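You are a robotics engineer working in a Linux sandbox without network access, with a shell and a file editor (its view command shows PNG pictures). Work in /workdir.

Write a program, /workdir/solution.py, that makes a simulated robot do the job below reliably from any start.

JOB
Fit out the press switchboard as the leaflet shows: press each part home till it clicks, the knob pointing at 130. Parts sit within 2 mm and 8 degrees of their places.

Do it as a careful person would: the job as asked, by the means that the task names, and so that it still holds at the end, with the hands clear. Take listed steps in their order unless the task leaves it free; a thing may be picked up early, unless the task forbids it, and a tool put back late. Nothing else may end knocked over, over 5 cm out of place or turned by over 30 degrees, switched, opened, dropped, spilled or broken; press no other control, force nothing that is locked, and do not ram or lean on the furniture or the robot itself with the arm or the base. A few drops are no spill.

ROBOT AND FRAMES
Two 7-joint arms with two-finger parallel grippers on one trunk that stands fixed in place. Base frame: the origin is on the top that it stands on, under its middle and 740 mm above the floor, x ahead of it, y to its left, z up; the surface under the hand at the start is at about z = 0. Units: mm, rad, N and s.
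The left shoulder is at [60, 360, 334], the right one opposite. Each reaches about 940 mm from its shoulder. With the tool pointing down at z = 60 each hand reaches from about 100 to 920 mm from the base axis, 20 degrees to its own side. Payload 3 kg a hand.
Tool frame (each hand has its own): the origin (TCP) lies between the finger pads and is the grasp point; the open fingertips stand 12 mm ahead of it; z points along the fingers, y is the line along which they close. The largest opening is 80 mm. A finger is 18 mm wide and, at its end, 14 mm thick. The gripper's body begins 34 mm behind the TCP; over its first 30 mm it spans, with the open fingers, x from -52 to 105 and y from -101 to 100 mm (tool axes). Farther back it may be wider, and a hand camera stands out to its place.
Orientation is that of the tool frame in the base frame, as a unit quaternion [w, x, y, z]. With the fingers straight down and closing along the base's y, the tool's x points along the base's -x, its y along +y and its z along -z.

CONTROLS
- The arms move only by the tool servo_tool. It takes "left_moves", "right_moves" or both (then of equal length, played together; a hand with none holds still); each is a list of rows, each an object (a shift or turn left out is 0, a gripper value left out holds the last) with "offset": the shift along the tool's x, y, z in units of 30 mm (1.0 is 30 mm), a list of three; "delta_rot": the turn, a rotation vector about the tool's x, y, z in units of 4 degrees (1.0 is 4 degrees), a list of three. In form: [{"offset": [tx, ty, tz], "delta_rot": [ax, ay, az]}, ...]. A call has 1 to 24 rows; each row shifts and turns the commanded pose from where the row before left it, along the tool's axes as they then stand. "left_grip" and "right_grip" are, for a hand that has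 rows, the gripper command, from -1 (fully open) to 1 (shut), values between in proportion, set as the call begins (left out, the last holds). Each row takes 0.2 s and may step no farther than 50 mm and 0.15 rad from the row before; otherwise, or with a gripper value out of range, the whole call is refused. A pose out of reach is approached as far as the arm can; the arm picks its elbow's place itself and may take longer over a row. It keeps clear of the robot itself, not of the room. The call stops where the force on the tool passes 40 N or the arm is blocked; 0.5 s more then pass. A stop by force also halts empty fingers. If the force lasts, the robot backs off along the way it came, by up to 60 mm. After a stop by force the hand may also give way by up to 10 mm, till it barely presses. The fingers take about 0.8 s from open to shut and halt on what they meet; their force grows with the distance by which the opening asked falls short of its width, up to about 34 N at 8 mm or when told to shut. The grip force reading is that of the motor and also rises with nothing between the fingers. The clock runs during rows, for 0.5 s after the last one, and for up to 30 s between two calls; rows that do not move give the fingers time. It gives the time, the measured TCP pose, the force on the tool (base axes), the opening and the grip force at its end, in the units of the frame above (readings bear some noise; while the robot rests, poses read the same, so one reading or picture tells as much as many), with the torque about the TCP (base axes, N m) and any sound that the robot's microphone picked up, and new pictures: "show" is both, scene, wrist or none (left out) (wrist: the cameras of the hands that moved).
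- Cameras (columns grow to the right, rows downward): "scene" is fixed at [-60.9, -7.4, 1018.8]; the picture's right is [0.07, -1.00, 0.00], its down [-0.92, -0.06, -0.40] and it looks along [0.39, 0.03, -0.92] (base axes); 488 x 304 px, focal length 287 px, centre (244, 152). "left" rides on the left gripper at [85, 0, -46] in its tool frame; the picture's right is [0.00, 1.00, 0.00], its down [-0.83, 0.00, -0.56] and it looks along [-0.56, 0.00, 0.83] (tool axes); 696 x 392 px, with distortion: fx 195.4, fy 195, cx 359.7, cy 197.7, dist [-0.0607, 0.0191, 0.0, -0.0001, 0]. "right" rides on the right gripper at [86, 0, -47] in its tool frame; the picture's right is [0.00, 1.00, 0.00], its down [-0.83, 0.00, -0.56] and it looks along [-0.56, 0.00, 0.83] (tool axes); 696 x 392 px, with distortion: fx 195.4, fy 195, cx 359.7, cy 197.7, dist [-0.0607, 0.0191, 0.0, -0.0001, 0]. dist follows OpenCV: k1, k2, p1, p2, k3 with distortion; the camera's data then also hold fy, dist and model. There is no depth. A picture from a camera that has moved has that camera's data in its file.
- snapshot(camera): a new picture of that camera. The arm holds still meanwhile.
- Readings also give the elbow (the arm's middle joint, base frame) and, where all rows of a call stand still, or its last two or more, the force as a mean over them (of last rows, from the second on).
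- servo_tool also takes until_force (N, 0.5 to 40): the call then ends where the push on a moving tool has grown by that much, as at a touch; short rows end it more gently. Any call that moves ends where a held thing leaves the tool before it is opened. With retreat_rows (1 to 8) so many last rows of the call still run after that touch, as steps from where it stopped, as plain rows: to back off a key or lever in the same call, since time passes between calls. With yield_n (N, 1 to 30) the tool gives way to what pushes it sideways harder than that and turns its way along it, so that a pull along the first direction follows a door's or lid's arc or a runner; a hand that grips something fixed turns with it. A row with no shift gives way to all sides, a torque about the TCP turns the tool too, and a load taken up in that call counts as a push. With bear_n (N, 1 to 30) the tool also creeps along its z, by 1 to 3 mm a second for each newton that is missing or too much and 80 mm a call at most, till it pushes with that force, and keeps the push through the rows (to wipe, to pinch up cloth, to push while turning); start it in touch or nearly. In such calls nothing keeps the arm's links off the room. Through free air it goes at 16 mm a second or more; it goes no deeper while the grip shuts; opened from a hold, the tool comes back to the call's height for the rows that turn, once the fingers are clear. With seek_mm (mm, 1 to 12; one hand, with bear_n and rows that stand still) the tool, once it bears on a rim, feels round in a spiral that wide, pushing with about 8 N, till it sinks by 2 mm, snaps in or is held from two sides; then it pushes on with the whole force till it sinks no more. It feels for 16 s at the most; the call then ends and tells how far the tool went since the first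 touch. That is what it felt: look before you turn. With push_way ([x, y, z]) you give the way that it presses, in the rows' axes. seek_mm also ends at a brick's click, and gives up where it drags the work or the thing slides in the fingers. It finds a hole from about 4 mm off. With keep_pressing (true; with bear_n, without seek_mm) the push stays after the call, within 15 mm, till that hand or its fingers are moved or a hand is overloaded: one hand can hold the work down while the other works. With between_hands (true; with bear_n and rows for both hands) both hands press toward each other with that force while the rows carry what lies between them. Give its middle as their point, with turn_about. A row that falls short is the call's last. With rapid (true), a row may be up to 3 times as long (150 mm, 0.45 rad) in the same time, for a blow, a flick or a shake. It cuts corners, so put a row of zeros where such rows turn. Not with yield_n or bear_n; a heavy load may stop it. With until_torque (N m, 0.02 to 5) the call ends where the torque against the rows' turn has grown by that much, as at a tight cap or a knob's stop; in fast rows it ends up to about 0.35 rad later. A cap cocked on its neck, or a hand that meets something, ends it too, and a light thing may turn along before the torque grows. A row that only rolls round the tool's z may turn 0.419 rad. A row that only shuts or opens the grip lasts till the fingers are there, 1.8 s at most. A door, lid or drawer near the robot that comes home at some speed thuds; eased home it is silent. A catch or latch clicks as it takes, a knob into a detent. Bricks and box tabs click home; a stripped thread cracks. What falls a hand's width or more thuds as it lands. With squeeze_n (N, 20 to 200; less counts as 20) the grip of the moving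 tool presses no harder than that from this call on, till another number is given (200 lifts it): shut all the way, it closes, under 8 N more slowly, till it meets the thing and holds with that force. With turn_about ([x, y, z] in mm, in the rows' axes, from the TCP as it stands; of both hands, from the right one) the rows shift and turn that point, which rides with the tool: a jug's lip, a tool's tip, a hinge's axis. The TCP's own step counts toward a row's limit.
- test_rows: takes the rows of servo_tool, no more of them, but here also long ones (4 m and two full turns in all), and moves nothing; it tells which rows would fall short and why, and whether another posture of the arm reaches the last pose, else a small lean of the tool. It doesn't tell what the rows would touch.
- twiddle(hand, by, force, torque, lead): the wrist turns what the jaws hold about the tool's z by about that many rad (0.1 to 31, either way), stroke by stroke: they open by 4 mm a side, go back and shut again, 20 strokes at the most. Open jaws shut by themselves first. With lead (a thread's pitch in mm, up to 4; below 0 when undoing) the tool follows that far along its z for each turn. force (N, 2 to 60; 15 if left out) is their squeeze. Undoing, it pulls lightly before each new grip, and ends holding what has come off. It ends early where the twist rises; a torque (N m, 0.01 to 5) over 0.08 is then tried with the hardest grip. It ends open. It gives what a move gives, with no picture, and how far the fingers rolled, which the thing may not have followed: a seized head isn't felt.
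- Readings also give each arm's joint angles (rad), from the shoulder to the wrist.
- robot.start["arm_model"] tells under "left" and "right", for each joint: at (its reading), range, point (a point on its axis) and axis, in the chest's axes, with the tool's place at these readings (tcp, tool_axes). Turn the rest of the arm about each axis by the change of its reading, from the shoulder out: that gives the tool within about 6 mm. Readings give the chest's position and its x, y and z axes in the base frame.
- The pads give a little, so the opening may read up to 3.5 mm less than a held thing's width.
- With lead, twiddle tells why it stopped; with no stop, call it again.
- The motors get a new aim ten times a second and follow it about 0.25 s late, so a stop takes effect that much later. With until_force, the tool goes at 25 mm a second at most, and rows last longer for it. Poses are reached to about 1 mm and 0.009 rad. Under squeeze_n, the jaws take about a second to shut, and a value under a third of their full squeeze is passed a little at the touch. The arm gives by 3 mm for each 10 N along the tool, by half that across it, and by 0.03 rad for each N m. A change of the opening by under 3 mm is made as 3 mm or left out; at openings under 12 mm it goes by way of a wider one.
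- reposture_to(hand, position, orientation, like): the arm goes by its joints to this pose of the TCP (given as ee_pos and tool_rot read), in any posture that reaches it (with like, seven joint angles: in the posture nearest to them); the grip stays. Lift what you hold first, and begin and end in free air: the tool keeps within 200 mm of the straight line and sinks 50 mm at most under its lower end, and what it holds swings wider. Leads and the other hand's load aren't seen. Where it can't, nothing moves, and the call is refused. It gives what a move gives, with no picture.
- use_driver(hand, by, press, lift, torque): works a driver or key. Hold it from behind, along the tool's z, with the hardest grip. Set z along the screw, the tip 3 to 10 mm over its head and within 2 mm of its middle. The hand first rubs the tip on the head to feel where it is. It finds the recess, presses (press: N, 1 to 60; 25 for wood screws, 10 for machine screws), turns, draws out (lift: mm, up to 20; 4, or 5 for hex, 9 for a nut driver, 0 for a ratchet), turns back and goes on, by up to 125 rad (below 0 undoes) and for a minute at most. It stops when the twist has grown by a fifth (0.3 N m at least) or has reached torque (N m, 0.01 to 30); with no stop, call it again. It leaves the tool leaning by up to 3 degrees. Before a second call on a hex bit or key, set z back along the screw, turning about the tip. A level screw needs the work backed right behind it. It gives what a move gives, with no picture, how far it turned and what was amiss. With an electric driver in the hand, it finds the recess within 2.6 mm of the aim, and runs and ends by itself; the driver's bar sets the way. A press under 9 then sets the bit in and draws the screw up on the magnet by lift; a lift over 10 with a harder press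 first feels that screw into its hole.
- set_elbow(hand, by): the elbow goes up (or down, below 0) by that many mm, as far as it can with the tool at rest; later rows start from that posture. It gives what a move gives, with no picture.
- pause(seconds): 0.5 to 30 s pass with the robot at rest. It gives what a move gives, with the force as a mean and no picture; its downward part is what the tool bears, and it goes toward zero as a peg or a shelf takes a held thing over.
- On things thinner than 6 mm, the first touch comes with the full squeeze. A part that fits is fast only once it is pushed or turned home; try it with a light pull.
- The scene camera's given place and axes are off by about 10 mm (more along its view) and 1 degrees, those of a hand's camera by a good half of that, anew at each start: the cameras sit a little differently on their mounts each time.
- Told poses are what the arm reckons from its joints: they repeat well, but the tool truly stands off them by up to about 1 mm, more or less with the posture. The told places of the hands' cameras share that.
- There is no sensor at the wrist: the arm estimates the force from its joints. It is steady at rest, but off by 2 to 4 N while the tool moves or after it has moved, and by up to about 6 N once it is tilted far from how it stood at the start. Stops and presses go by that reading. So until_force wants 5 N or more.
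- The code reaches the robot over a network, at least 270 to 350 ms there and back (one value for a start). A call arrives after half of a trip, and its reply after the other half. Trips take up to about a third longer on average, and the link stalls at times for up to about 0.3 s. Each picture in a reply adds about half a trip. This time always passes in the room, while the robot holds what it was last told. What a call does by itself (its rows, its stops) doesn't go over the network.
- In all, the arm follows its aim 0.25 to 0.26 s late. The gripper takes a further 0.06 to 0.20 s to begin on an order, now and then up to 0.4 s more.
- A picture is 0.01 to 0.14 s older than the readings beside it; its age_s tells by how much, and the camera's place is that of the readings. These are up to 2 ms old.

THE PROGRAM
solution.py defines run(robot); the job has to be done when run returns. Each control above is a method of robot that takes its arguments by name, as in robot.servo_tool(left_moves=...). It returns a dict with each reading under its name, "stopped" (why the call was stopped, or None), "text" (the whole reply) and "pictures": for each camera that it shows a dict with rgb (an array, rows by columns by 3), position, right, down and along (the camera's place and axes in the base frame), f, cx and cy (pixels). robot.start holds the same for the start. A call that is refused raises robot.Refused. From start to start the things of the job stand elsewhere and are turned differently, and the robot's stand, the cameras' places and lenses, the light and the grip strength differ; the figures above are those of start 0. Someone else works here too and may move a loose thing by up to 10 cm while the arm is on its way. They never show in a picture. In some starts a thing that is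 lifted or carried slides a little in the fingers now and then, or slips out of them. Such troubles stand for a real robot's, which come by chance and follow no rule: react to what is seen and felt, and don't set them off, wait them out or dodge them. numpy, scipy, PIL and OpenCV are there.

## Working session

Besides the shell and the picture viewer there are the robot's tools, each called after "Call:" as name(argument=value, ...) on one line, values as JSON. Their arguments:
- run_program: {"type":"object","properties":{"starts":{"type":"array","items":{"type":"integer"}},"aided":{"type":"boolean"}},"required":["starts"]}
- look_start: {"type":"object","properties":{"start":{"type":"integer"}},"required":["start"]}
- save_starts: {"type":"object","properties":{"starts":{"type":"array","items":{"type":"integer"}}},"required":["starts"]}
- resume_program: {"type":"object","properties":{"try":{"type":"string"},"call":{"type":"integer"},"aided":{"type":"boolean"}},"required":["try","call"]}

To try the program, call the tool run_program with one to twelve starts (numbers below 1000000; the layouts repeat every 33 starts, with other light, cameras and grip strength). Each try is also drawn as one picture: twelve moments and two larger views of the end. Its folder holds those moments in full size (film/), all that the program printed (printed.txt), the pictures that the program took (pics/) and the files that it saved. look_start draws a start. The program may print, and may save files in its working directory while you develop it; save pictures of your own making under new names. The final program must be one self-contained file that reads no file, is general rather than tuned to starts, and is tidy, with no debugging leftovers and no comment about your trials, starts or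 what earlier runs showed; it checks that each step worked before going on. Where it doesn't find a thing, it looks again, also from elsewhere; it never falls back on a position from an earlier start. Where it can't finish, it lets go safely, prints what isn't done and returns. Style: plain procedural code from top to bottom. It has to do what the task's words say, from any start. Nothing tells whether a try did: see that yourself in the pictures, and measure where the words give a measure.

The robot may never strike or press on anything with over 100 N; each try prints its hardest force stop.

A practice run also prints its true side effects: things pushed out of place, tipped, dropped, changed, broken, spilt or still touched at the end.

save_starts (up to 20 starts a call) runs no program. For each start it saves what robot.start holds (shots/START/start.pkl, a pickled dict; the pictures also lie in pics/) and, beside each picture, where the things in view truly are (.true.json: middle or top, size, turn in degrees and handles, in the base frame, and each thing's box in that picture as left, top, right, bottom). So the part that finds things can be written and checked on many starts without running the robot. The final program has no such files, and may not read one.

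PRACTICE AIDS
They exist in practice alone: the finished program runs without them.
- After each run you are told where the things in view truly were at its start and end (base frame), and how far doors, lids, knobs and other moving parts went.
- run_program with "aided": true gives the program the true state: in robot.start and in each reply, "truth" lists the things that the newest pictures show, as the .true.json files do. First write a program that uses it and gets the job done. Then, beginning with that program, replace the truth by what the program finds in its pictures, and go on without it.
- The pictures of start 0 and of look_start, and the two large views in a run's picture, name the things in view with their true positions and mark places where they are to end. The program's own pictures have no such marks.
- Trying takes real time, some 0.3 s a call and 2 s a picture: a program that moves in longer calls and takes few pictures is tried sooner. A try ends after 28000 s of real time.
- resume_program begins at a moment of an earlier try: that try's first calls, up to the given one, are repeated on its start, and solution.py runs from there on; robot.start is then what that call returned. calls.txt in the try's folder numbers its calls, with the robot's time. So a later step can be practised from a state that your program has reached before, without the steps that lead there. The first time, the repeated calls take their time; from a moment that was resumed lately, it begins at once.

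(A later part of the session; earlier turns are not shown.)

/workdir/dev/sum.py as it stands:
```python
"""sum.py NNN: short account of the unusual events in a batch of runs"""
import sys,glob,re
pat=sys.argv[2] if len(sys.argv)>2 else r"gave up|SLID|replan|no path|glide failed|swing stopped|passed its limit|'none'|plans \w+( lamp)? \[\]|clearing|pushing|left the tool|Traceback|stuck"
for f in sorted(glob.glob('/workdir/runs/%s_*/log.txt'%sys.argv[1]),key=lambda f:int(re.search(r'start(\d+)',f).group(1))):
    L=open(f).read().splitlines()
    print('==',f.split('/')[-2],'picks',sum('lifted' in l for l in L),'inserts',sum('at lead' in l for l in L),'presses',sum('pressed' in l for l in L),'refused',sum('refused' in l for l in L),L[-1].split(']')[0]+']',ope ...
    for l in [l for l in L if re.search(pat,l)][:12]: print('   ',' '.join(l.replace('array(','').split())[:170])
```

```bash
cd /workdir; ls; wc -l dev/*.py solution.py; cat dev/build.sh
```

```text
__pycache__
dev
pics
runs
shots
solution.py
start0
tmp
    24 dev/base0.py
    57 dev/collect.py
    12 dev/data.py
    19 dev/devtools.py
     4 dev/ed.py
    43 dev/exp_rep.py
    62 dev/g0.py
    29 dev/lib.py
    17 dev/mont.py
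   104 dev/p1_geom.py
   164 dev/p2_models.py
   413 dev/p3_arm.py
   530 dev/p4_vision.py
   382 dev/p5_plan.py
   507 dev/p6_task.py
    25 dev/res.py
     7 dev/sum.py
    47 dev/vt.py
    84 dev/x0.py
  2119 solution.py
  4649 total
#!/bin/bash
cd /workdir/dev
if [ "$1" = final ]; then cat p1_geom.py p2_models.py p3_arm.py p4_vision.py p5_plan.py p6_task.py | grep -v '# DEV$' > ../solution.py
else cat p1_geom.py devtools.py p2_models.py p3_arm.py p4_vision.py p5_plan.py p6_task.py > ../solution.py; fi
python -m py_compile ../solution.py && wc -l ../solution.py
```

```bash
cd /workdir; dev/build.sh; cat dev/p6_task.py
```

```text
2119 ../solution.py


# ---------------------------------------------------------------- looking round

# Where the camera is held and what it is turned to, in the switchboard's frame, for the left hand; mirrored for the right.
BOARD_VIEWS = [((-40, 250, 300), (-20, 220, 0)), ((0, 130, 220), (20, 10, 60)), ((-110, 0, 220), (10, 0, 60)),
               ((90, 20, 230), (20, 20, 60)), ((0, -120, 230), (20, 0, 60)), ((120, 120, 220), (20, 30, 60)),
               ((-110, 150, 240), (0, 40, 60)), ((20, 100, 300), (0, 70, 60))]
SEARCH_VIEWS = [[((-40, 300, 300), (-40, 290, 0)), ((-140, 110, 280), (-100, 130, 0))],
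                [((60, 370, 250), (40, 380, 0)), ((-170, 350, 250), (-170, 350, 0)), ((70, 150, 260), (80, 130, 0)),
                 ((-50, 70, 270), (-10, 50, 60))],
                [((-60, 520, 330), (-60, 520, 0)), ((-220, 170, 330), (-250, 170, 0)), ((120, 240, 300), (200, 220, 0))]]


def view_from(job, hand, joints, tool):
    """A view from a pose of the tool, with the fingers out of the way; None if the hand can't get there."""
    if not travel(job, hand, joints, tool):
        return None
    if opening(job, hand) < 60:
        set_opening(job, hand, 80)
    return take_view(job, hand)


def look(job, hand, eye, target):
    """A view from a place toward a target; None if the hand can't get there."""
    ways = viewpoints(job, hand, np.array(eye, float), target, airspace(job))[:3]
    return next(filter(None, (view_from(job, hand, joints, tool) for _, joints, tool in ways)), None)


def look_on_board(job, hand, side, eye, target):
    mirror = [1, 1 if side == "left" else -1, 1]
    return look(job, hand, *carry(job["board"], np.array([eye, target]) * mirror))


def calibrate(job, hand, views):
    """Fit the hand camera's mount and the switchboard's pose to views all round it; the pose, or None."""
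    level = pose(job["board"][:3, 3] * [1, 1, 0], about(2, turn_vector(job["board"][:3, :3])[2]))
    ground, good, places = [(UNDERLAY + [TABLE], level)], [], []
    for view in itertools.chain(list(views), (look_on_board(job, hand, hand, *ends) for ends in BOARD_VIEWS)):
        if view:
            views += [view] * all(view is not known for known in views)
            fits = [fit(job, [view], SWITCHBOARD, shifted(level, way * view["told"][:3, 2]), ground, (20, 14, 10, 7, 5, 3, 2))
                    for way in (-12, 0, 12)]
            board, share, _ = max(fits, key=lambda result: result[2])
            good, places = (good + [view], places + [board[:3, 3]]) if share > 0.35 else (good, places)
            if len(good) == 6:
                break
    while len(good) > 2:
        system = np.vstack([np.hstack([np.eye(3), -view["told"][:3, :3]]) for view in good])
        ties = np.diag([0, 0, 0.3, 0.05, 0.05, 0.03])
        both = np.linalg.solve(system.T @ system + ties ** 2, system.T @ np.concatenate(places))
        misses = np.linalg.norm((system @ both).reshape(-1, 3) - places, axis=1)
        if misses.max() < 4:
            job["mount"][hand] = pose(both[3:])
            board, share, _ = fit(job, good, SWITCHBOARD, pose(both[:3], level[:3, :3]), ground, (7, 5, 3, 2, 2),
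                                  np.diag([20, 20, 2, 0.003, 0.003, 0.1]), level, calibrate=True)
            log(job, "calibrated", hand, len(good), "%.2f" % share, misses, board[:3, 3], job["mount"][hand][:3, 3])  # DEV
            return board if share > 0.3 else None
        del good[misses.argmax()], places[misses.argmax()]
    return None


def find_board(job):
    """Find the switchboard and bring both hands' reckoning into line with it; the views taken, or None."""
    for hand, y in (("right", -220), ("left", 150), ("right", -480), ("left", 400), ("right", -50)):
        job["board"], job["mount"][hand] = None, pose()
        views = list(filter(None, [look(job, hand, [300, y, 450], [365, y, 0])]))
        board, match = spot_board(job, views[0]) if views else (None, 0)
        if match > 0.5:
            job["board"] = board
            job["board"] = calibrate(job, hand, views)
        if job["board"] is not None:
            break
    else:
        return None
    hand, more = other(hand), []
    board = calibrate(job, hand, more)
    if board is None:
        job["hands"] = [other(hand)]
        return views
    shift = job["shift"][hand] = job["board"][:3, 3] - board[:3, 3]
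    job["aim"][hand] = shifted(job["aim"][hand], shift)
    return views + [{**view, "told": shifted(view["told"], shift), "tool": shifted(view["tool"], shift)} for view in more]


def close_ups(job, place):
    """Views of a place from different sides, one after the other, by the hand that gets round it more easily."""
    blocks, bench, choices = airspace(job), bench_of(job), []
    for hand in job["hands"]:
        ways = []
        for angle in np.arange(8) * np.pi / 4:
            for slope, distance in ((0.6, 160), (0.35, 200)):
                back = about(2, angle) @ about(1, slope) @ UP
                hidden = cast(bench, place + back * distance, -back[None])[0][0] < distance - 25
                found = [] if hidden else viewpoints(job, hand, place + back * distance, place, blocks)
                if found:
                    ways.append((found[0][0] + 4 * (0.6 - slope), angle, *found[0][1:]))
                    break
        order = []
        while ways:
            order.append(min(ways, key=lambda way: way[0] + 8 * max([np.cos(way[1] - taken[1]) for taken in order] + [0])))
            ways = [way for way in ways if way is not order[-1]]
        choices.append((sum(way[0] for way in order[:3]) + 6 * max(0, 4 - len(order)) + 3 * is_parked(job, hand), hand, order))
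    _, hand, order = min(choices, key=lambda choice: choice[0])
    return filter(None, (view_from(job, hand, joints, tool) for _, _, joints, tool in order))


def measure(job, part, place, guess=None):
    """Take the part's exact pose from close views of a place; False if it isn't there."""
    views = []
    for view in close_ups(job, place):
        views.append(view)
        coloured = part["kind"] != "fuse" or not on_panel(job["board"], place)
        if len(views) == 1 and guess is None and coloured and not touching_planes(job, views, part, place):
            break
        if len(views) >= (3 if coloured and part["kind"] != "knob" else 4):
            at, share = pose_from_views(job, views, part, place, guess)
            log(job, "measured", part["kind"], view["hand"], "%.2f" % share, at is not None and (carry(inverse(job["board"]), middle_of(part["kind"], at)), -at[2, :3], job["dev"]))  # DEV
            if share > 0.27:
                lowest = min(carry(at, HULLS[part["kind"]]["points"]), key=lambda point: point[2])
                sunk = ground_under(job["board"], lowest) - lowest[2]
                part["pose"] = shifted(at, UP * sunk * (0 < sunk < 5))
                return True
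            if share < 0.15 or len(views) > 4:
                break
    return False


def search_views(job, stage):
    views = []
    for side in sorted(HANDS, key=lambda hand: is_parked(job, hand)):
        for places in SEARCH_VIEWS[stage]:
            views += [look_on_board(job, side, side, *places) or look_on_board(job, other(side), side, *places)]
    return list(filter(None, views))


def find_parts(job, needed, views=()):
    """Measure every loose part whose pose isn't known, looking farther and farther for those of the needed kind."""
    views, tried = list(views), {kind: [] for kind in SHAPES}
    for part in job["parts"]:
        if part["pose"] is None and part["guess"] is not None:
            measure(job, part, middle_of(part["kind"], part["guess"]), part["guess"])
        part["guess"] = None
    for stage in range(len(SEARCH_VIEWS) + 1):
        lost = [part for part in job["parts"] if part["pose"] is None]
        if not lost or (stage > 1 and all(part["kind"] != needed for part in lost)):
            return
        if stage < len(SEARCH_VIEWS) and (stage or not views):
            views += search_views(job, stage)
        elif stage:
            views, tried = search_views(job, 0) + search_views(job, 1), {kind: [] for kind in SHAPES}
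        for part in lost:
            seen = sightings(job, views, part) + (line_sightings(job, views, part) if stage and part["kind"] == "fuse" else [])
            places = [place for score, place in best_apart(seen) if score > 0.06
                      and all(np.linalg.norm(place - old) > 15 for old in tried[part["kind"]])]
            log(job, "sightings", part["kind"], [carry(inverse(job["board"]), place)[:2] for place in places[:2 + stage]])  # DEV
            for place in places[:2 + stage]:
                if measure(job, part, place):
                    break
                tried[part["kind"]].append(place)


def forget(part, guess):
    part["pose"], part["guess"] = None, guess


def still_there(job, view, part):
    """The part's pose as a new view shows it; None if the view shows that it has been moved."""
    at, share, evidence = fit(job, [view], SHAPES[part["kind"]], part["pose"], scenery(job, part), (4, 2, 2),
                              np.diag([1.5, 1.5, 0.3, 0.005, 0.005, 0.02]))
    log(job, "  still", part["kind"], "%.2f %.0f" % (share, evidence), brief(at, part["pose"]))  # DEV
    if (share < 0.2 and evidence < -8) or gap(at, part["pose"])[0] > 5:
        return None
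    return at if share > 0.25 else part["pose"]


# ---------------------------------------------------------------- handling the parts

def reach(job, hand, tool, height, posture):
    """Bring the tool to a height over a pose, in a posture from which it can go straight down to it."""
    above = shifted(tool, height * UP)
    if np.all(np.less(gap(job["aim"][hand], above), (40, 0.25))):
        if move(job, hand, above, 10, until_force=15) and in_reach(job, hand, tool):
            return True
    for near, pull in ((posture, 3), (joints_of(job, hand), 0.5), (PARKED, 0.25)):
        joints = best_posture(hand, [above, tool], obstacles(job), near, pull)[0]
        if joints is None or let_slip(job, hand):
            return False
        if travel(job, hand, joints, above) and in_reach(job, hand, shifted(tool, -1.5 * UP)):
            return True
    return False


def settle(job, hand, goal):
    """Take out what is left of the tool's distance from a goal."""
    miss = goal[:3, 3] - measured(job, hand)[:3, 3]
    if 0.35 < np.linalg.norm(miss) < 4:
        move(job, hand, shifted(job["aim"][hand], miss))


def rise(job, hand, height):
    """Lift the tool; where the arm can't go straight up, on a slant away from its foot."""
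    start = job["aim"][hand]
    away = unit((start[:3, 3] - SHOULDER[hand]) * [1, 1, 0])
    for slant in (0, 0, 0.2, 0.5):
        move(job, hand, shifted(start, height * (UP + slant * away)), 15)
        if measured(job, hand)[2, 3] > start[2, 3] + height - 15:
            return
        log(job, "rise failed", hand, job["now"]["stopped"], brief(measured(job, hand), start))  # DEV


def nothing_moved(job, hand, part, place):
    """Look once more at a part and its neighbours; those that have been moved are forgotten."""
    view = take_view(job, hand)
    near = [thing for thing in loose_parts(job) if np.linalg.norm(thing["pose"][:3, 3] - place) < 200]
    for thing, at in [(thing, still_there(job, view, thing)) for thing in near]:
        if at is None and not thing["doubted"]:
            forget(thing, thing["pose"])
        elif at is not None and thing is part:
            part["pose"] = at
        thing["doubted"] = at is None
    return all(thing["pose"] is not None for thing in near)


def work_loose(job, hand, tool):
    """Draw up a part that sticks, for as long as it creeps, by a pull too light to lift what it sticks in."""
    pull, heights = 13 if on_panel(job["board"], tool[:3, 3]) else 21, []
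    while len(heights) < 8 or heights[-1] > heights[-8] + 0.5:
        hold_still(job, hand, 6, bear_n=pull, push_way=tool[2, :3].tolist())
        job["aim"][hand] = measured(job, hand)
        heights.append(job["aim"][hand][2, 3] - tool[2, 3])
        if heights[-1] > 14:
            break
    log(job, "  worked loose", np.array(heights), job["now"][hand + "_force"], opening(job, hand))  # DEV


def grip(job, hand, tool, grasp):
    """Shut the jaws on a part and lift it; False, and the jaws open again, if it isn't between them or stays stuck."""
    settle(job, hand, tool)
    set_opening(job, hand, 0)
    log(job, "  gripped", opening(job, hand), grasp["width"], job["now"][hand + "_force"])  # DEV
    if abs(opening(job, hand) - grasp["width"]) < 3 + 0.12 * grasp["width"]:
        move(job, hand, shifted(tool, 14 * UP), 7, until_force=12)
        log(job, "  lifted", brief(measured(job, hand), tool), job["now"]["stopped"], job["now"][hand + "_force"])  # DEV
        job["held"][hand] = grasp["width"]
        if measured(job, hand)[2, 3] < tool[2, 3] + 10 and not let_slip(job, hand):
            work_loose(job, hand, tool)
        if measured(job, hand)[2, 3] > tool[2, 3] + 10 and job["now"][hand + "_force"][2] > -10:
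            return True
        job["held"][hand] = None
        move(job, hand, tool, 5, until_force=8)
    set_opening(job, hand, grasp["spread"])
    return False


def shove(job, hand, tool, shift):
    """Push gently along a shift and draw back a little; False if the part wouldn't slide."""
    move(job, hand, shifted(tool, shift), 5, until_force=8)
    log(job, "  shoved", brief(measured(job, hand), tool), job["now"]["stopped"], job["now"][hand + "_force"])  # DEV
    gone = gap(measured(job, hand), tool)[0]
    move(job, hand, shifted(job["aim"][hand], -min(gone, 6) * unit(shift)))
    return gone > 15


def begin_leg(job, part, leg):
    """Take or push a part as planned, unless it or a neighbour has been moved; the hand ends up in the air."""
    hand, tool, before, done = leg["hand"], leg["pick"], part["pose"], False
    set_opening(job, hand, leg["grasp"]["spread"] if "grasp" in leg else 0)
    if reach(job, hand, tool, LIFT, leg["postures"][0]):
        if not nothing_moved(job, hand, part, tool[:3, 3]):
            return
        tool = part["pose"] @ inverse(before) @ tool
        forget(part, part["pose"])
        if move(job, hand, shifted(tool, 40 * UP), until_force=15) or not job["now"]["stopped"]:
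            move(job, hand, tool, 8, until_force=15)
        log(job, "  at pick", brief(measured(job, hand), tool), job["now"]["stopped"], job["now"][hand + "_force"])  # DEV
        if gap(measured(job, hand), tool)[0] < 3:
            done = grip(job, hand, tool, leg["grasp"]) if "grasp" in leg else shove(job, hand, tool, leg["shift"])
        if done and "shift" in leg:
            forget(part, leg["target"])
        rise(job, hand, tool[2, 3] + LIFT - job["aim"][hand][2, 3])
    part["misses"] = 0 if done else part["misses"] + 1
    job["failed"] += [(hand, tool)] * (not done)


def has_slid(job, view, part, grasp):
    """Whether a view shows that the held part no longer sits in the hand as it was taken."""
    at, axes = view["tool"] @ inverse(grasp), view["tool"][:3, :3]
    spread = np.kron(np.eye(2), axes) * [1, 0.8, 1, 0.005, 0.01, 0.005]
    fits = [fit(job, [view], SHAPES[part["kind"]], shifted(at, axes @ shift), scenery(job, part), (3, 2, 2), spread, at)
            for shift in lattice((-1.5, 1.5), [0], (-1.5, 1.5))]
    _, share, evidence = max(fits, key=lambda result: result[2])
    log(job, "  in hand", "%.2f %.0f" % (share, evidence), "SLID" * bool(share < 0.25 and evidence < -8))  # DEV
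    return share < 0.25 and evidence < -8


def board_in(job, view, part, grasp):
    """The switchboard's pose as a view shows it; if it has been shifted on the bench, that is taken over."""
    known = job["board"]
    others = [(UNDERLAY + [TABLE], known), (SHAPES[part["kind"]], view["tool"] @ inverse(grasp))] + scenery(job, part)[1:]
    near = fit(job, [view], SWITCHBOARD, known, others, (3, 2, 2), np.diag([0.7, 0.7, 0.4, 0.001, 0.001, 0.003]))
    far = fit(job, [view], SWITCHBOARD, known, others, (20, 14, 10, 7, 5, 3, 2), np.diag([20, 20, 0.3, 0.001, 0.001, 0.1]))
    log(job, "  board", "%.2f" % near[1], brief(near[0], known), "far %.2f" % far[1], brief(far[0], known), "MOVED" * bool(far[1] > max(0.3, near[1] + 0.1)))  # DEV
    if far[1] > max(0.3, near[1] + 0.1):
        job["board"] = far[0]
        for thing in job["parts"]:
            thing["pose"] = far[0] @ inverse(known) @ thing["pose"] if thing["seated"] else thing["pose"]
        return far[0]
    return near[0] if near[1] > 0.3 else known


def clicked(job):
    return any(word in sound for sound in job["heard"] for word in ("snap", "click"))


def knob_seen(job, hand, part, at, shifts):
    """The knob's pose near a given one, with its pointer as a new view shows it; None if it isn't made out."""
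    view = take_view(job, hand)
    spread = np.kron(np.eye(2), at[:3, :3]) * [1, 1, 1, 0.02, 0.02, 0.3]
    body = max((fit(job, [view], SHAPES["knob"][:3], shifted(at, shift), scenery(job, part), (3, 2, 2), spread)
                for shift in shifts), key=lambda result: result[2])[0]
    fits = [fit(job, [view], SHAPES["knob"], start, scenery(job, part), (2, 2, 2), spread)
            for start in (at, pointer_turned(job, [view], at), pointer_turned(job, [view], body))]
    found, share, _ = max(fits, key=lambda result: result[2])
    log(job, "  pointer", [(round(r[2]), round(np.degrees(turn_vector((inverse(at) @ r[0])[:3, :3]))[2], 1)) for r in fits], brief(found, at), "%.2f" % share)  # DEV
    return found if share > 0.27 else None


def aim_pointer(job, part, hand, grasp, above):
    """Turn the held knob till it is seen to lie as at a pose above its seat; the grasp is corrected."""
    for _ in range(3):
        tool = measured(job, hand)
        at = tool @ inverse(grasp["tool"])
        seen = knob_seen(job, hand, part, at, lattice((-4, 0, 4), [0], (-4, 0, 4)) @ tool[:3, :3].T)
        if seen is None:
            return
        grasp["tool"] = inverse(seen) @ tool
        move(job, hand, above @ grasp["tool"], 10, until_force=15)
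        if gap(at, seen)[1] < 0.05:
            return


def feel_in(job, part, hand, grasp, target, width):
    """Feel the held part into its socket, searching so many mm wide; how far it then stands above its seat."""
    above = shifted(target, (19 if part["kind"] == "cover" else 14) * UP)
    move(job, hand, above @ grasp["tool"], 10, until_force=15)
    if part["kind"] == "knob":
        aim_pointer(job, part, hand, grasp, above)
    tool = target @ grasp["tool"]
    settle(job, hand, above @ grasp["tool"])
    log(job, "  at lead", brief(measured(job, hand), above @ grasp["tool"]), job["now"]["stopped"])  # DEV
    hold_still(job, hand, 10, bear_n=8 if part["kind"] == "knob" else 12, seek_mm=width, push_way=(-tool[2, :3]).tolist())
    job["aim"][hand] = measured(job, hand)
    log(job, "  pushed", brief(measured(job, hand), tool), job["heard"], job["now"]["stopped"], job["now"]["text"][-330:].replace("\n", " / "))  # DEV
    return (measured(job, hand)[:3, 3] - tool[:3, 3])[2]


def come_over(job, part):
    """Bring closed fingertips over a part that stands in its socket; the hand and its pose in touch, or None."""
    top = carry(part["pose"], [0, 0, HULLS[part["kind"]]["points"][:, 2].max() + 12])
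    tools = np.array([pose(top, about(2, yaw) @ about(0, np.pi)) for yaw in np.arange(24) * np.pi / 12])
    blocks = obstacles(job, part)
    room = tightness(tools, 0, 0, blocks)
    ways = [(hand, tool, cost, *best_posture(hand, [shifted(tool, HOVER * UP), tool], blocks, joints_of(job, hand)))
            for hand in job["hands"] for tool, cost in zip(tools, room) if np.isfinite(cost)]
    ways = [way for way in ways if way[3] is not None]
    for _ in range(5 if ways else 0):
        hand, tool, _, joints, _ = min(ways, key=lambda way: way[2] + way[4] + 4 * failures(job, *way[:2]))
        set_opening(job, hand, 0)
        if reach(job, hand, tool, HOVER, joints):
            return hand, tool
        job["failed"].append((hand, tool))
    return None


def press_home(job, part):
    """Press on the top of a part till it clicks, provided that it is felt there and, if the knob, points right."""
    hand, tool = come_over(job, part) or (None, None)
    if hand and part["kind"] == "knob":
        seen = knob_seen(job, hand, part, part["pose"], [2 * UP, 5 * UP])
        if seen is not None and abs(turn_vector((inverse(part["pose"]) @ seen)[:3, :3])[2]) > 0.075:
            return
    if hand:
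        if move(job, hand, shifted(tool, 11 * UP), 10, until_force=15):
            move(job, hand, shifted(tool, -4 * UP), 1, until_force=6)
        log(job, "  touched", brief(measured(job, hand), tool), job["heard"], job["now"]["stopped"], job["now"][hand + "_force"])  # DEV
        for force in (18, 30):
            if not clicked(job) and -2 < (measured(job, hand) - tool)[2, 3] < 10:
                hold_still(job, hand, 8, bear_n=force)
                job["aim"][hand] = measured(job, hand)
        log(job, "  pressed", brief(measured(job, hand), tool), job["heard"], job["now"]["stopped"], job["now"][hand + "_force"])  # DEV
        rise(job, hand, HOVER + 20)


def let_go(job, hand, spread, height):
    set_opening(job, hand, spread)
    job["held"][hand] = None
    rise(job, hand, height)


def lay_down(job, part, hand, grasp, tool):
    """Lower the held part toward a tool pose till it touches, and let go of it."""
    if move(job, hand, shifted(tool, 35 * UP), 15, until_force=15):
        move(job, hand, shifted(tool, 0.5 * UP), 6, until_force=10)
    log(job, "  laid", brief(measured(job, hand), tool), job["now"]["stopped"])  # DEV
    forget(part, tool @ inverse(grasp["tool"]))
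    let_go(job, hand, grasp["spread"], LIFT)


def seat_part(job, part, hand, grasp, seat):
    """Put the part that is held over its socket in, let go and press it home; False if it didn't go in."""
    seat = inverse(job["board"]) @ seat
    for width in (4, 7):
        view = take_view(job, hand)
        if has_slid(job, view, part, grasp["tool"]):
            return False
        job["heard"].clear()
        target = board_in(job, view, part, grasp["tool"]) @ seat
        proud = feel_in(job, part, hand, grasp, target, width)
        if let_slip(job, hand):
            return False
        if clicked(job) or proud < 6:
            let_go(job, hand, grasp["width"] + 8, HOVER + 20)
            part["pose"] = target
            if not clicked(job):
                press_home(job, part)
            part["seated"] = clicked(job)
            if not part["seated"]:
                forget(part, shifted(target, proud * UP))
            return True
        rise(job, hand, HOVER - proud)
    return False


def deliver(job, part, leg):
    """Carry the held part to its target, and seat it or lay it down there; plan anew where that fails."""
    hand, grasp, first, may_seat = leg["hand"], leg["grasp"].copy(), leg, True
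    for _ in range(5):
        tool = leg["target"] @ grasp["tool"]
        if not reach(job, hand, tool, HOVER if leg["seated"] else LIFT, leg["postures"][1]):
            job["failed"] += [(hand, tool)] * (not let_slip(job, hand))
        elif not leg["seated"]:
            return lay_down(job, part, hand, grasp, tool)
        elif seat_part(job, part, hand, grasp, leg["target"]):
            return
        else:
            may_seat = False
        if let_slip(job, hand):
            break
        grasp["cost"], grasp["pick"] = 0, first["pick"]
        held = {**part, "pose": measured(job, hand) @ inverse(grasp["tool"])}
        leg = plan_leg(job, held, np.array([grasp]), [hand], may_seat)
        log(job, "replan", describe(job, leg))  # DEV
        if not leg:
            break
    back = not let_slip(job, hand) and reach(job, hand, first["pick"], LIFT, first["postures"][0])
    here = measured(job, hand)
    below = shifted(here, (ground_under(job["board"], here[:3, 3]) - here[2, 3]) * UP)
    log(job, "gave up", part["kind"], opening(job, hand), back, measured(job, hand)[:3, 3], job["heard"], job["now"]["stopped"])  # DEV
    if let_slip(job, hand):
        job["held"][hand] = None
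        forget(part, shifted(below, 12 * UP) @ inverse(grasp["tool"]))
        rise(job, hand, max(0, 140 - here[2, 3]))
    else:
        lay_down(job, part, hand, grasp, first["pick"] if back else below)


def fit_part(job, kind):
    """Get a part of this kind into its seat; True once it has clicked home."""
    job["reserved"] = []
    for _ in range(14):
        find_parts(job, kind)
        part, leg = next_leg(job, kind)
        if not leg:
            return False
        begin_leg(job, part, leg)
        if job["held"][leg["hand"]]:
            deliver(job, part, leg)
        if part["seated"]:
            return True
    return False


def start_job(robot):
    job = {"robot": robot, "now": robot.start, "heard": [], "failed": [], "board": None, "hands": HANDS, "to do": list(SEATS),
           "held": dict.fromkeys(HANDS), "shift": dict.fromkeys(HANDS, np.zeros(3)), "mount": dict.fromkeys(HANDS, pose()),
           "parts": [{"kind": kind, "pose": None, "guess": None, "doubted": False, "misses": 0, "seated": False} for kind, _ in SEATS]}
    job["aim"] = {hand: measured(job, hand) for hand in HANDS}
    job["camera to tool"] = {hand: inverse(told_camera(robot.start["pictures"][hand])) @ job["aim"][hand] for hand in HANDS}
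    return job


def run(robot):
    job = start_job(robot)
    for hand in HANDS:
        x, y, _ = job["aim"][hand][:3, 3]
        if x > 420:
            move(job, hand, pose([420, y + 0.35 * (SHOULDER[hand][1] - y), 370], job["aim"][hand][:3, :3]), 30)
    views = find_board(job)
    to_do = job["to do"]
    if views:
        find_parts(job, to_do[0][0], views)
        while to_do and fit_part(job, to_do[0][0]):
            to_do.pop(0)
    for hand in HANDS:
        park(job, hand)
    print("Not done: " + ", ".join(kind for kind, _ in to_do) if to_do else "All parts have clicked home.")
```

Call:
run_program(starts=[76,109,86,97,85,66], aided=true)

```text
start 76: the program ran to its end; ended at 1168 s after 568 calls; force stops 0; side effects: none; picture: runs/035_start76/film.png
truly, at the start (base frame, mm): fuse carrier middle [419.0, -269.0, 35.0], turned -154.0 degrees; fuse carrier middle [204.0, -537.0, 19.0], turned 162.0 degrees; heater relay middle [443.0, -91.0, 27.0], turned 91.0 degrees; press timer middle [202.0, -395.0, 29.0], turned -180.0 degrees; red pilot lamp middle [145.0, -864.0, 11.0], turned -138.0 degrees; green pilot lamp middle [262.0, -658.0, 23.0], turned 50.0 degrees; heat knob middle [313.0, -880.0, 10.0], turned -61.0 degrees; terminal cover middle [347.0, -733.0, 23.0], turned -153.0 degrees; blue work shorts middle [626.0, -130.0, 33.0], its own corners (two of the hem, then the upper outer ends) [[574.0, -122.0, 1.0], [579.0, -239.0, 1.0], [687.0, -253.0, 3.0], [714.0, -104.0, 3.0]], the middle of its top edge [643.0, -208.0, 1.0], 18% lying open; green tray middle [380.0, 192.0, 20.0], turned -90.0 degrees
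truly, at the end (base frame, mm): fuse carrier middle [406.0, -408.0, 74.0], turned 90.0 degrees; fuse carrier middle [406.0, -358.0, 74.0], turned -90.0 degrees; heater relay middle [410.0, -480.0, 82.0], turned -90.0 degrees; press timer middle [410.0, -562.0, 89.0], turned -90.0 degrees; red pilot lamp middle [317.0, -358.0, 70.0], turned -119.0 degrees; green pilot lamp middle [317.0, -408.0, 70.0], turned -144.0 degrees; heat knob middle [313.0, -480.0, 65.0], turned -90.0 degrees; terminal cover middle [313.0, -562.0, 63.0], turned -90.0 degrees
All parts have clicked home.

start 109: the program ran to its end; ended at 982 s after 503 calls; force stops 0; side effects: none; picture: runs/035_start109/film.png
truly, at the start (base frame, mm): fuse carrier middle [419.0, -269.0, 35.0], turned -154.0 degrees; fuse carrier middle [204.0, -537.0, 19.0], turned 162.0 degrees; heater relay middle [443.0, -91.0, 27.0], turned 91.0 degrees; press timer middle [202.0, -395.0, 29.0], turned -180.0 degrees; red pilot lamp middle [145.0, -864.0, 11.0], turned -138.0 degrees; green pilot lamp middle [262.0, -658.0, 23.0], turned 50.0 degrees; heat knob middle [313.0, -880.0, 10.0], turned -61.0 degrees; terminal cover middle [347.0, -733.0, 23.0], turned -153.0 degrees; blue work shorts middle [626.0, -130.0, 33.0], its own corners (two of the hem, then the upper outer ends) [[574.0, -122.0, 1.0], [579.0, -239.0, 1.0], [687.0, -253.0, 3.0], [714.0, -104.0, 3.0]], the middle of its top edge [643.0, -208.0, 1.0], 18% lying open
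truly, at the end (base frame, mm): fuse carrier middle [407.0, -409.0, 74.0], turned 90.0 degrees; fuse carrier middle [407.0, -359.0, 74.0], turned -90.0 degrees; heater relay middle [412.0, -481.0, 82.0], turned -90.0 degrees; press timer middle [411.0, -563.0, 89.0], turned -90.0 degrees; red pilot lamp middle [319.0, -359.0, 70.0], turned -134.0 degrees; green pilot lamp middle [319.0, -409.0, 70.0], turned 61.0 degrees; heat knob middle [315.0, -481.0, 65.0], turned -90.0 degrees; terminal cover middle [314.0, -563.0, 63.0], turned -90.0 degrees; pressed foil bowl middle [303.0, 791.0, 17.0], turned -90.0 degrees
All parts have clicked home.

start 86: the program ran to its end; ended at 1301 s after 672 calls; force stops 0; side effects: none; picture: runs/035_start86/film.png
truly, at the start (base frame, mm): fuse carrier middle [248.0, -149.0, 24.0], turned 72.0 degrees; fuse carrier middle [165.0, -499.0, 12.0], turned -178.0 degrees; heater relay middle [313.0, -98.0, 27.0], turned -50.0 degrees; press timer middle [472.0, -198.0, 34.0], turned 5.0 degrees; red pilot lamp middle [276.0, -598.0, 23.0], turned -28.0 degrees; green pilot lamp middle [254.0, -734.0, 23.0], turned -172.0 degrees; heat knob middle [240.0, -782.0, 22.0], turned 102.0 degrees; terminal cover middle [418.0, -629.0, 23.0], turned 47.0 degrees; blue work shorts middle [626.0, -80.0, 33.0], its own corners (two of the hem, then the upper outer ends) [[574.0, -72.0, 1.0], [579.0, -189.0, 1.0], [687.0, -203.0, 3.0], [714.0, -54.0, 3.0]], the middle of its top edge [642.0, -158.0, 1.0], 18% lying open; green tray middle [380.0, 242.0, 20.0], turned -90.0 degrees
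truly, at the end (base frame, mm): fuse carrier middle [405.0, -308.0, 74.0], turned 90.0 degrees; fuse carrier middle [406.0, -358.0, 74.0], turned -90.0 degrees; heater relay middle [410.0, -430.0, 82.0], turned -90.0 degrees; press timer middle [411.0, -512.0, 89.0], turned -90.0 degrees; red pilot lamp middle [317.0, -308.0, 70.0], turned 77.0 degrees; green pilot lamp middle [317.0, -358.0, 70.0], turned 92.0 degrees; heat knob middle [313.0, -430.0, 65.0], turned -90.0 degrees; terminal cover middle [313.0, -512.0, 63.0], turned 91.0 degrees; wooden stacking cup middle [310.0, 590.0, 17.0], turned -90.0 degrees
All parts have clicked home.

start 97: the program ran to its end; ended at 1096 s after 542 calls; force stops 0; side effects: none; picture: runs/035_start97/film.png
truly, at the start (base frame, mm): fuse carrier middle [201.0, 140.0, 14.0], turned 142.0 degrees; fuse carrier middle [234.0, 263.0, 24.0], turned -68.0 degrees; heater relay middle [232.0, 327.0, 27.0], turned -165.0 degrees; press timer middle [377.0, 394.0, 34.0], turned 133.0 degrees; red pilot lamp middle [191.0, -56.0, 11.0], turned -122.0 degrees; green pilot lamp middle [231.0, -113.0, 23.0], turned 88.0 degrees; heat knob middle [253.0, -327.0, 10.0], turned -109.0 degrees; terminal cover middle [383.0, -121.0, 23.0], turned 65.0 degrees; switchboard leaflet middle [619.0, -108.0, 133.0], turned -90.0 degrees; blue work shorts middle [626.0, 419.0, 33.0], its own corners (two of the hem, then the upper outer ends) [[574.0, 428.0, 1.0], [579.0, 311.0, 1.0], [687.0, 297.0, 3.0], [714.0, 446.0, 3.0]], the middle of its top edge [642.0, 341.0, 1.0], 18% lying open; press switchboard middle [365.0, 80.0, 41.0], turned -90.0 degrees; electrical parts board middle [365.0, 80.0, 13.0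], turned -90.0 degrees
truly, at the end (base frame, mm): fuse carrier middle [406.0, 142.0, 74.0], turned 90.0 degrees; fuse carrier middle [406.0, 192.0, 74.0], turned 90.0 degrees; heater relay middle [410.0, 70.0, 82.0], turned -90.0 degrees; press timer middle [411.0, -12.0, 89.0], turned -90.0 degrees; red pilot lamp middle [317.0, 192.0, 70.0], turned -128.0 degrees; green pilot lamp middle [317.0, 142.0, 70.0], turned 173.0 degrees; heat knob middle [313.0, 70.0, 65.0], turned -91.0 degrees; terminal cover middle [313.0, -12.0, 63.0], turned -91.0 degrees
All parts have clicked home.

start 85: the program ran to its end; ended at 1267 s after 631 calls; force stops 0; side effects: none; picture: runs/035_start85/film.png
truly, at the start (base frame, mm): fuse carrier middle [203.0, 261.0, 19.0], turned 167.0 degrees; fuse carrier middle [438.0, 415.0, 24.0], turned 73.0 degrees; heater relay middle [401.0, 482.0, 21.0], turned 90.0 degrees; press timer middle [312.0, 441.0, 34.0], turned 80.0 degrees; red pilot lamp middle [274.0, -312.0, 14.0], turned 38.0 degrees; green pilot lamp middle [230.0, -152.0, 23.0], turned -98.0 degrees; heat knob middle [237.0, -289.0, 22.0], turned -64.0 degrees; terminal cover middle [377.0, -124.0, 23.0], turned 6.0 degrees; switchboard leaflet middle [617.0, -145.0, 133.0], turned -89.0 degrees; blue work shorts middle [626.0, 419.0, 33.0], its own corners (two of the hem, then the upper outer ends) [[574.0, 428.0, 1.0], [579.0, 311.0, 1.0], [687.0, 297.0, 3.0], [714.0, 446.0, 3.0]], the middle of its top edge [642.0, 341.0, 1.0], 18% lying open; press switchboard middle [365.0, 80.0, 41.0], turned -90.0 degrees; electrical parts board middle [365.0, 80.0, 13.0], turned -90.0 degrees
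truly, at the end (base frame, mm): fuse carrier middle [405.0, 192.0, 74.0], turned -90.0 degrees; fuse carrier middle [405.0, 142.0, 74.0], turned 90.0 degrees; heater relay middle [410.0, 70.0, 82.0], turned -90.0 degrees; press timer middle [410.0, -12.0, 89.0], turned -90.0 degrees; red pilot lamp middle [317.0, 192.0, 70.0], turned 77.0 degrees; green pilot lamp middle [317.0, 142.0, 70.0], turned -119.0 degrees; heat knob middle [313.0, 70.0, 65.0], turned -90.0 degrees; terminal cover middle [313.0, -12.0, 63.0], turned 90.0 degrees
All parts have clicked home.

start 66: the program ran to its end; ended at 1019 s after 498 calls; force stops 0; side effects: none; picture: runs/035_start66/film.png
truly, at the start (base frame, mm): fuse carrier middle [212.0, 181.0, 20.0], turned 131.0 degrees; fuse carrier middle [242.0, 266.0, 24.0], turned -20.0 degrees; heater relay middle [451.0, 354.0, 27.0], turned 76.0 degrees; press timer middle [425.0, 190.0, 49.0], turned -90.0 degrees; red pilot lamp middle [191.0, -266.0, 15.0], turned -10.0 degrees; green pilot lamp middle [312.0, -387.0, 23.0], turned -62.0 degrees; heat knob middle [244.0, -317.0, 22.0], turned -95.0 degrees; terminal cover middle [334.0, -232.0, 23.0], turned 59.0 degrees; switchboard leaflet middle [620.0, -235.0, 133.0], turned -91.0 degrees; blue work shorts middle [626.0, 319.0, 33.0], its own corners (two of the hem, then the upper outer ends) [[574.0, 328.0, 1.0], [579.0, 211.0, 1.0], [687.0, 197.0, 3.0], [714.0, 346.0, 3.0]], the middle of its top edge [642.0, 241.0, 1.0], 18% lying open; press switchboard middle [365.0, -20.0, 41.0], turned -90.0 degrees; electrical parts board middle [365.0, -20.0, 13.0], turned -90.0 degrees
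truly, at the end (base frame, mm): fuse carrier middle [405.0, 92.0, 74.0], turned 90.0 degrees; fuse carrier middle [405.0, 42.0, 74.0], turned 90.0 degrees; heater relay middle [410.0, -30.0, 82.0], turned -90.0 degrees; press timer middle [410.0, -112.0, 89.0], turned -90.0 degrees; red pilot lamp middle [317.0, 92.0, 70.0], turned 98.0 degrees; green pilot lamp middle [317.0, 42.0, 70.0], turned 86.0 degrees; heat knob middle [313.0, -30.0, 65.0], turned -88.0 degrees; terminal cover middle [313.0, -112.0, 63.0], turned 90.0 degrees
All parts have clicked home.
```

```bash
cd /workdir; python dev/sum.py 035 | cut -c1-220 | head -70
```

```text
== 035_start66 picks 12 inserts 8 presses 6 refused 2 [1010|89|v72] All parts have clicked home.
    [284|47|v39] clearing timer right w44 cost 1.7 b11>b12 az30 lay [ 60. -200. 23.] [-0. -0. -1.] THEN right w44 cost 0.4 b8>b8 az-0
    [779|78|v61] in hand 0.10 -24 SLID
    [779|79|v61] replan right w21 cost 8.7 b46>b35 az-24 lay [ -3. -438. 11.] [ 0.9 0.4 -0.1] THEN right w21 cost 4.7 b50>c44 az115
== 035_start76 picks 13 inserts 8 presses 7 refused 4 [1158|94|v76] All parts have clicked home.
    [304|29|v39] in hand 0.22 -9 SLID
    [304|29|v39] replan none
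    [310|30|v39] gave up fuse 13.5 True [ 418.3 -269.7 134.9] [] None
== 035_start85 picks 14 inserts 8 presses 6 refused 2 [1257|92|v98] All parts have clicked home.
    [412|41|v46] glide failed left None [-2.6 0.6 -0.1] [1. 2.1 1.8]
    [646|56|v61] swing stopped left [-0.8 -0.4 1. 3. 0.6 0.2 -0.1] [-0.838, -0.407, 1.002, 2.988, 0.527, 0.178, -0.094] stopped (left hand): the held thing left the tool; the
    [648|56|v61] gave up relay 0.0 False [418.5 402.2 168.2] ['snap', 'thud'] stopped (left hand): the held thing left the tool; the commanded pose is now the measured one
    [1126|84|v89] swing stopped right [-0.5 0.1 1.2 2.6 -0.2 0.5 0.3] [-0.571, 0.068, 1.312, 2.658, -0.168, 0.52, -0.122] stopped (right hand): the held thing left the tool; 
    [1126|84|v89] gave up cover 0.0 False [357. -76. 131.1] ['snap'] stopped (right hand): the held thing left the tool; the commanded pose is now the measured one
== 035_start86 picks 16 inserts 9 presses 8 refused 0 [1291|106|v111] All parts have clicked home.
    [412|38|v49] pushed [ 0.4 0.3 -7.5] [-0.2 0.1 0.1] [] stopped in row 10 (right hand): the held thing left the tool; the commanded pose is now the measured one , -1.026, 1
    [412|38|v49] gave up fuse 0.0 False [ 405. -297.9 81.1] [] stopped in row 10 (right hand): the held thing left the tool; the commanded pose is now the measured one
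    [812|82|v85] in hand 0.14 -15 SLID
    [812|82|v85] replan none
    [827|82|v85] gave up red lamp 18.9 True [ 274.5 -603.7 123.9] ['snap'] None
    [1007|90|v96] in hand 0.18 -12 SLID
    [1007|91|v96] replan none
    [1022|91|v96] gave up green lamp 18.5 True [ 250.5 -748. 114.8] ['snap'] None
== 035_start97 picks 11 inserts 8 presses 7 refused 4 [1085|94|v71] All parts have clicked home.
    [319|50|v39] clearing fuse right pushing [ -0. -48. 0.] cost -9.0 c26 z 44
    [638|70|v52] glide failed left None [ 2.1 -3. 2.2] [-1.5 -1.1 -1. ]
== 035_start109 picks 13 inserts 8 presses 5 refused 0 [976|95|v75] All parts have clicked home.
```

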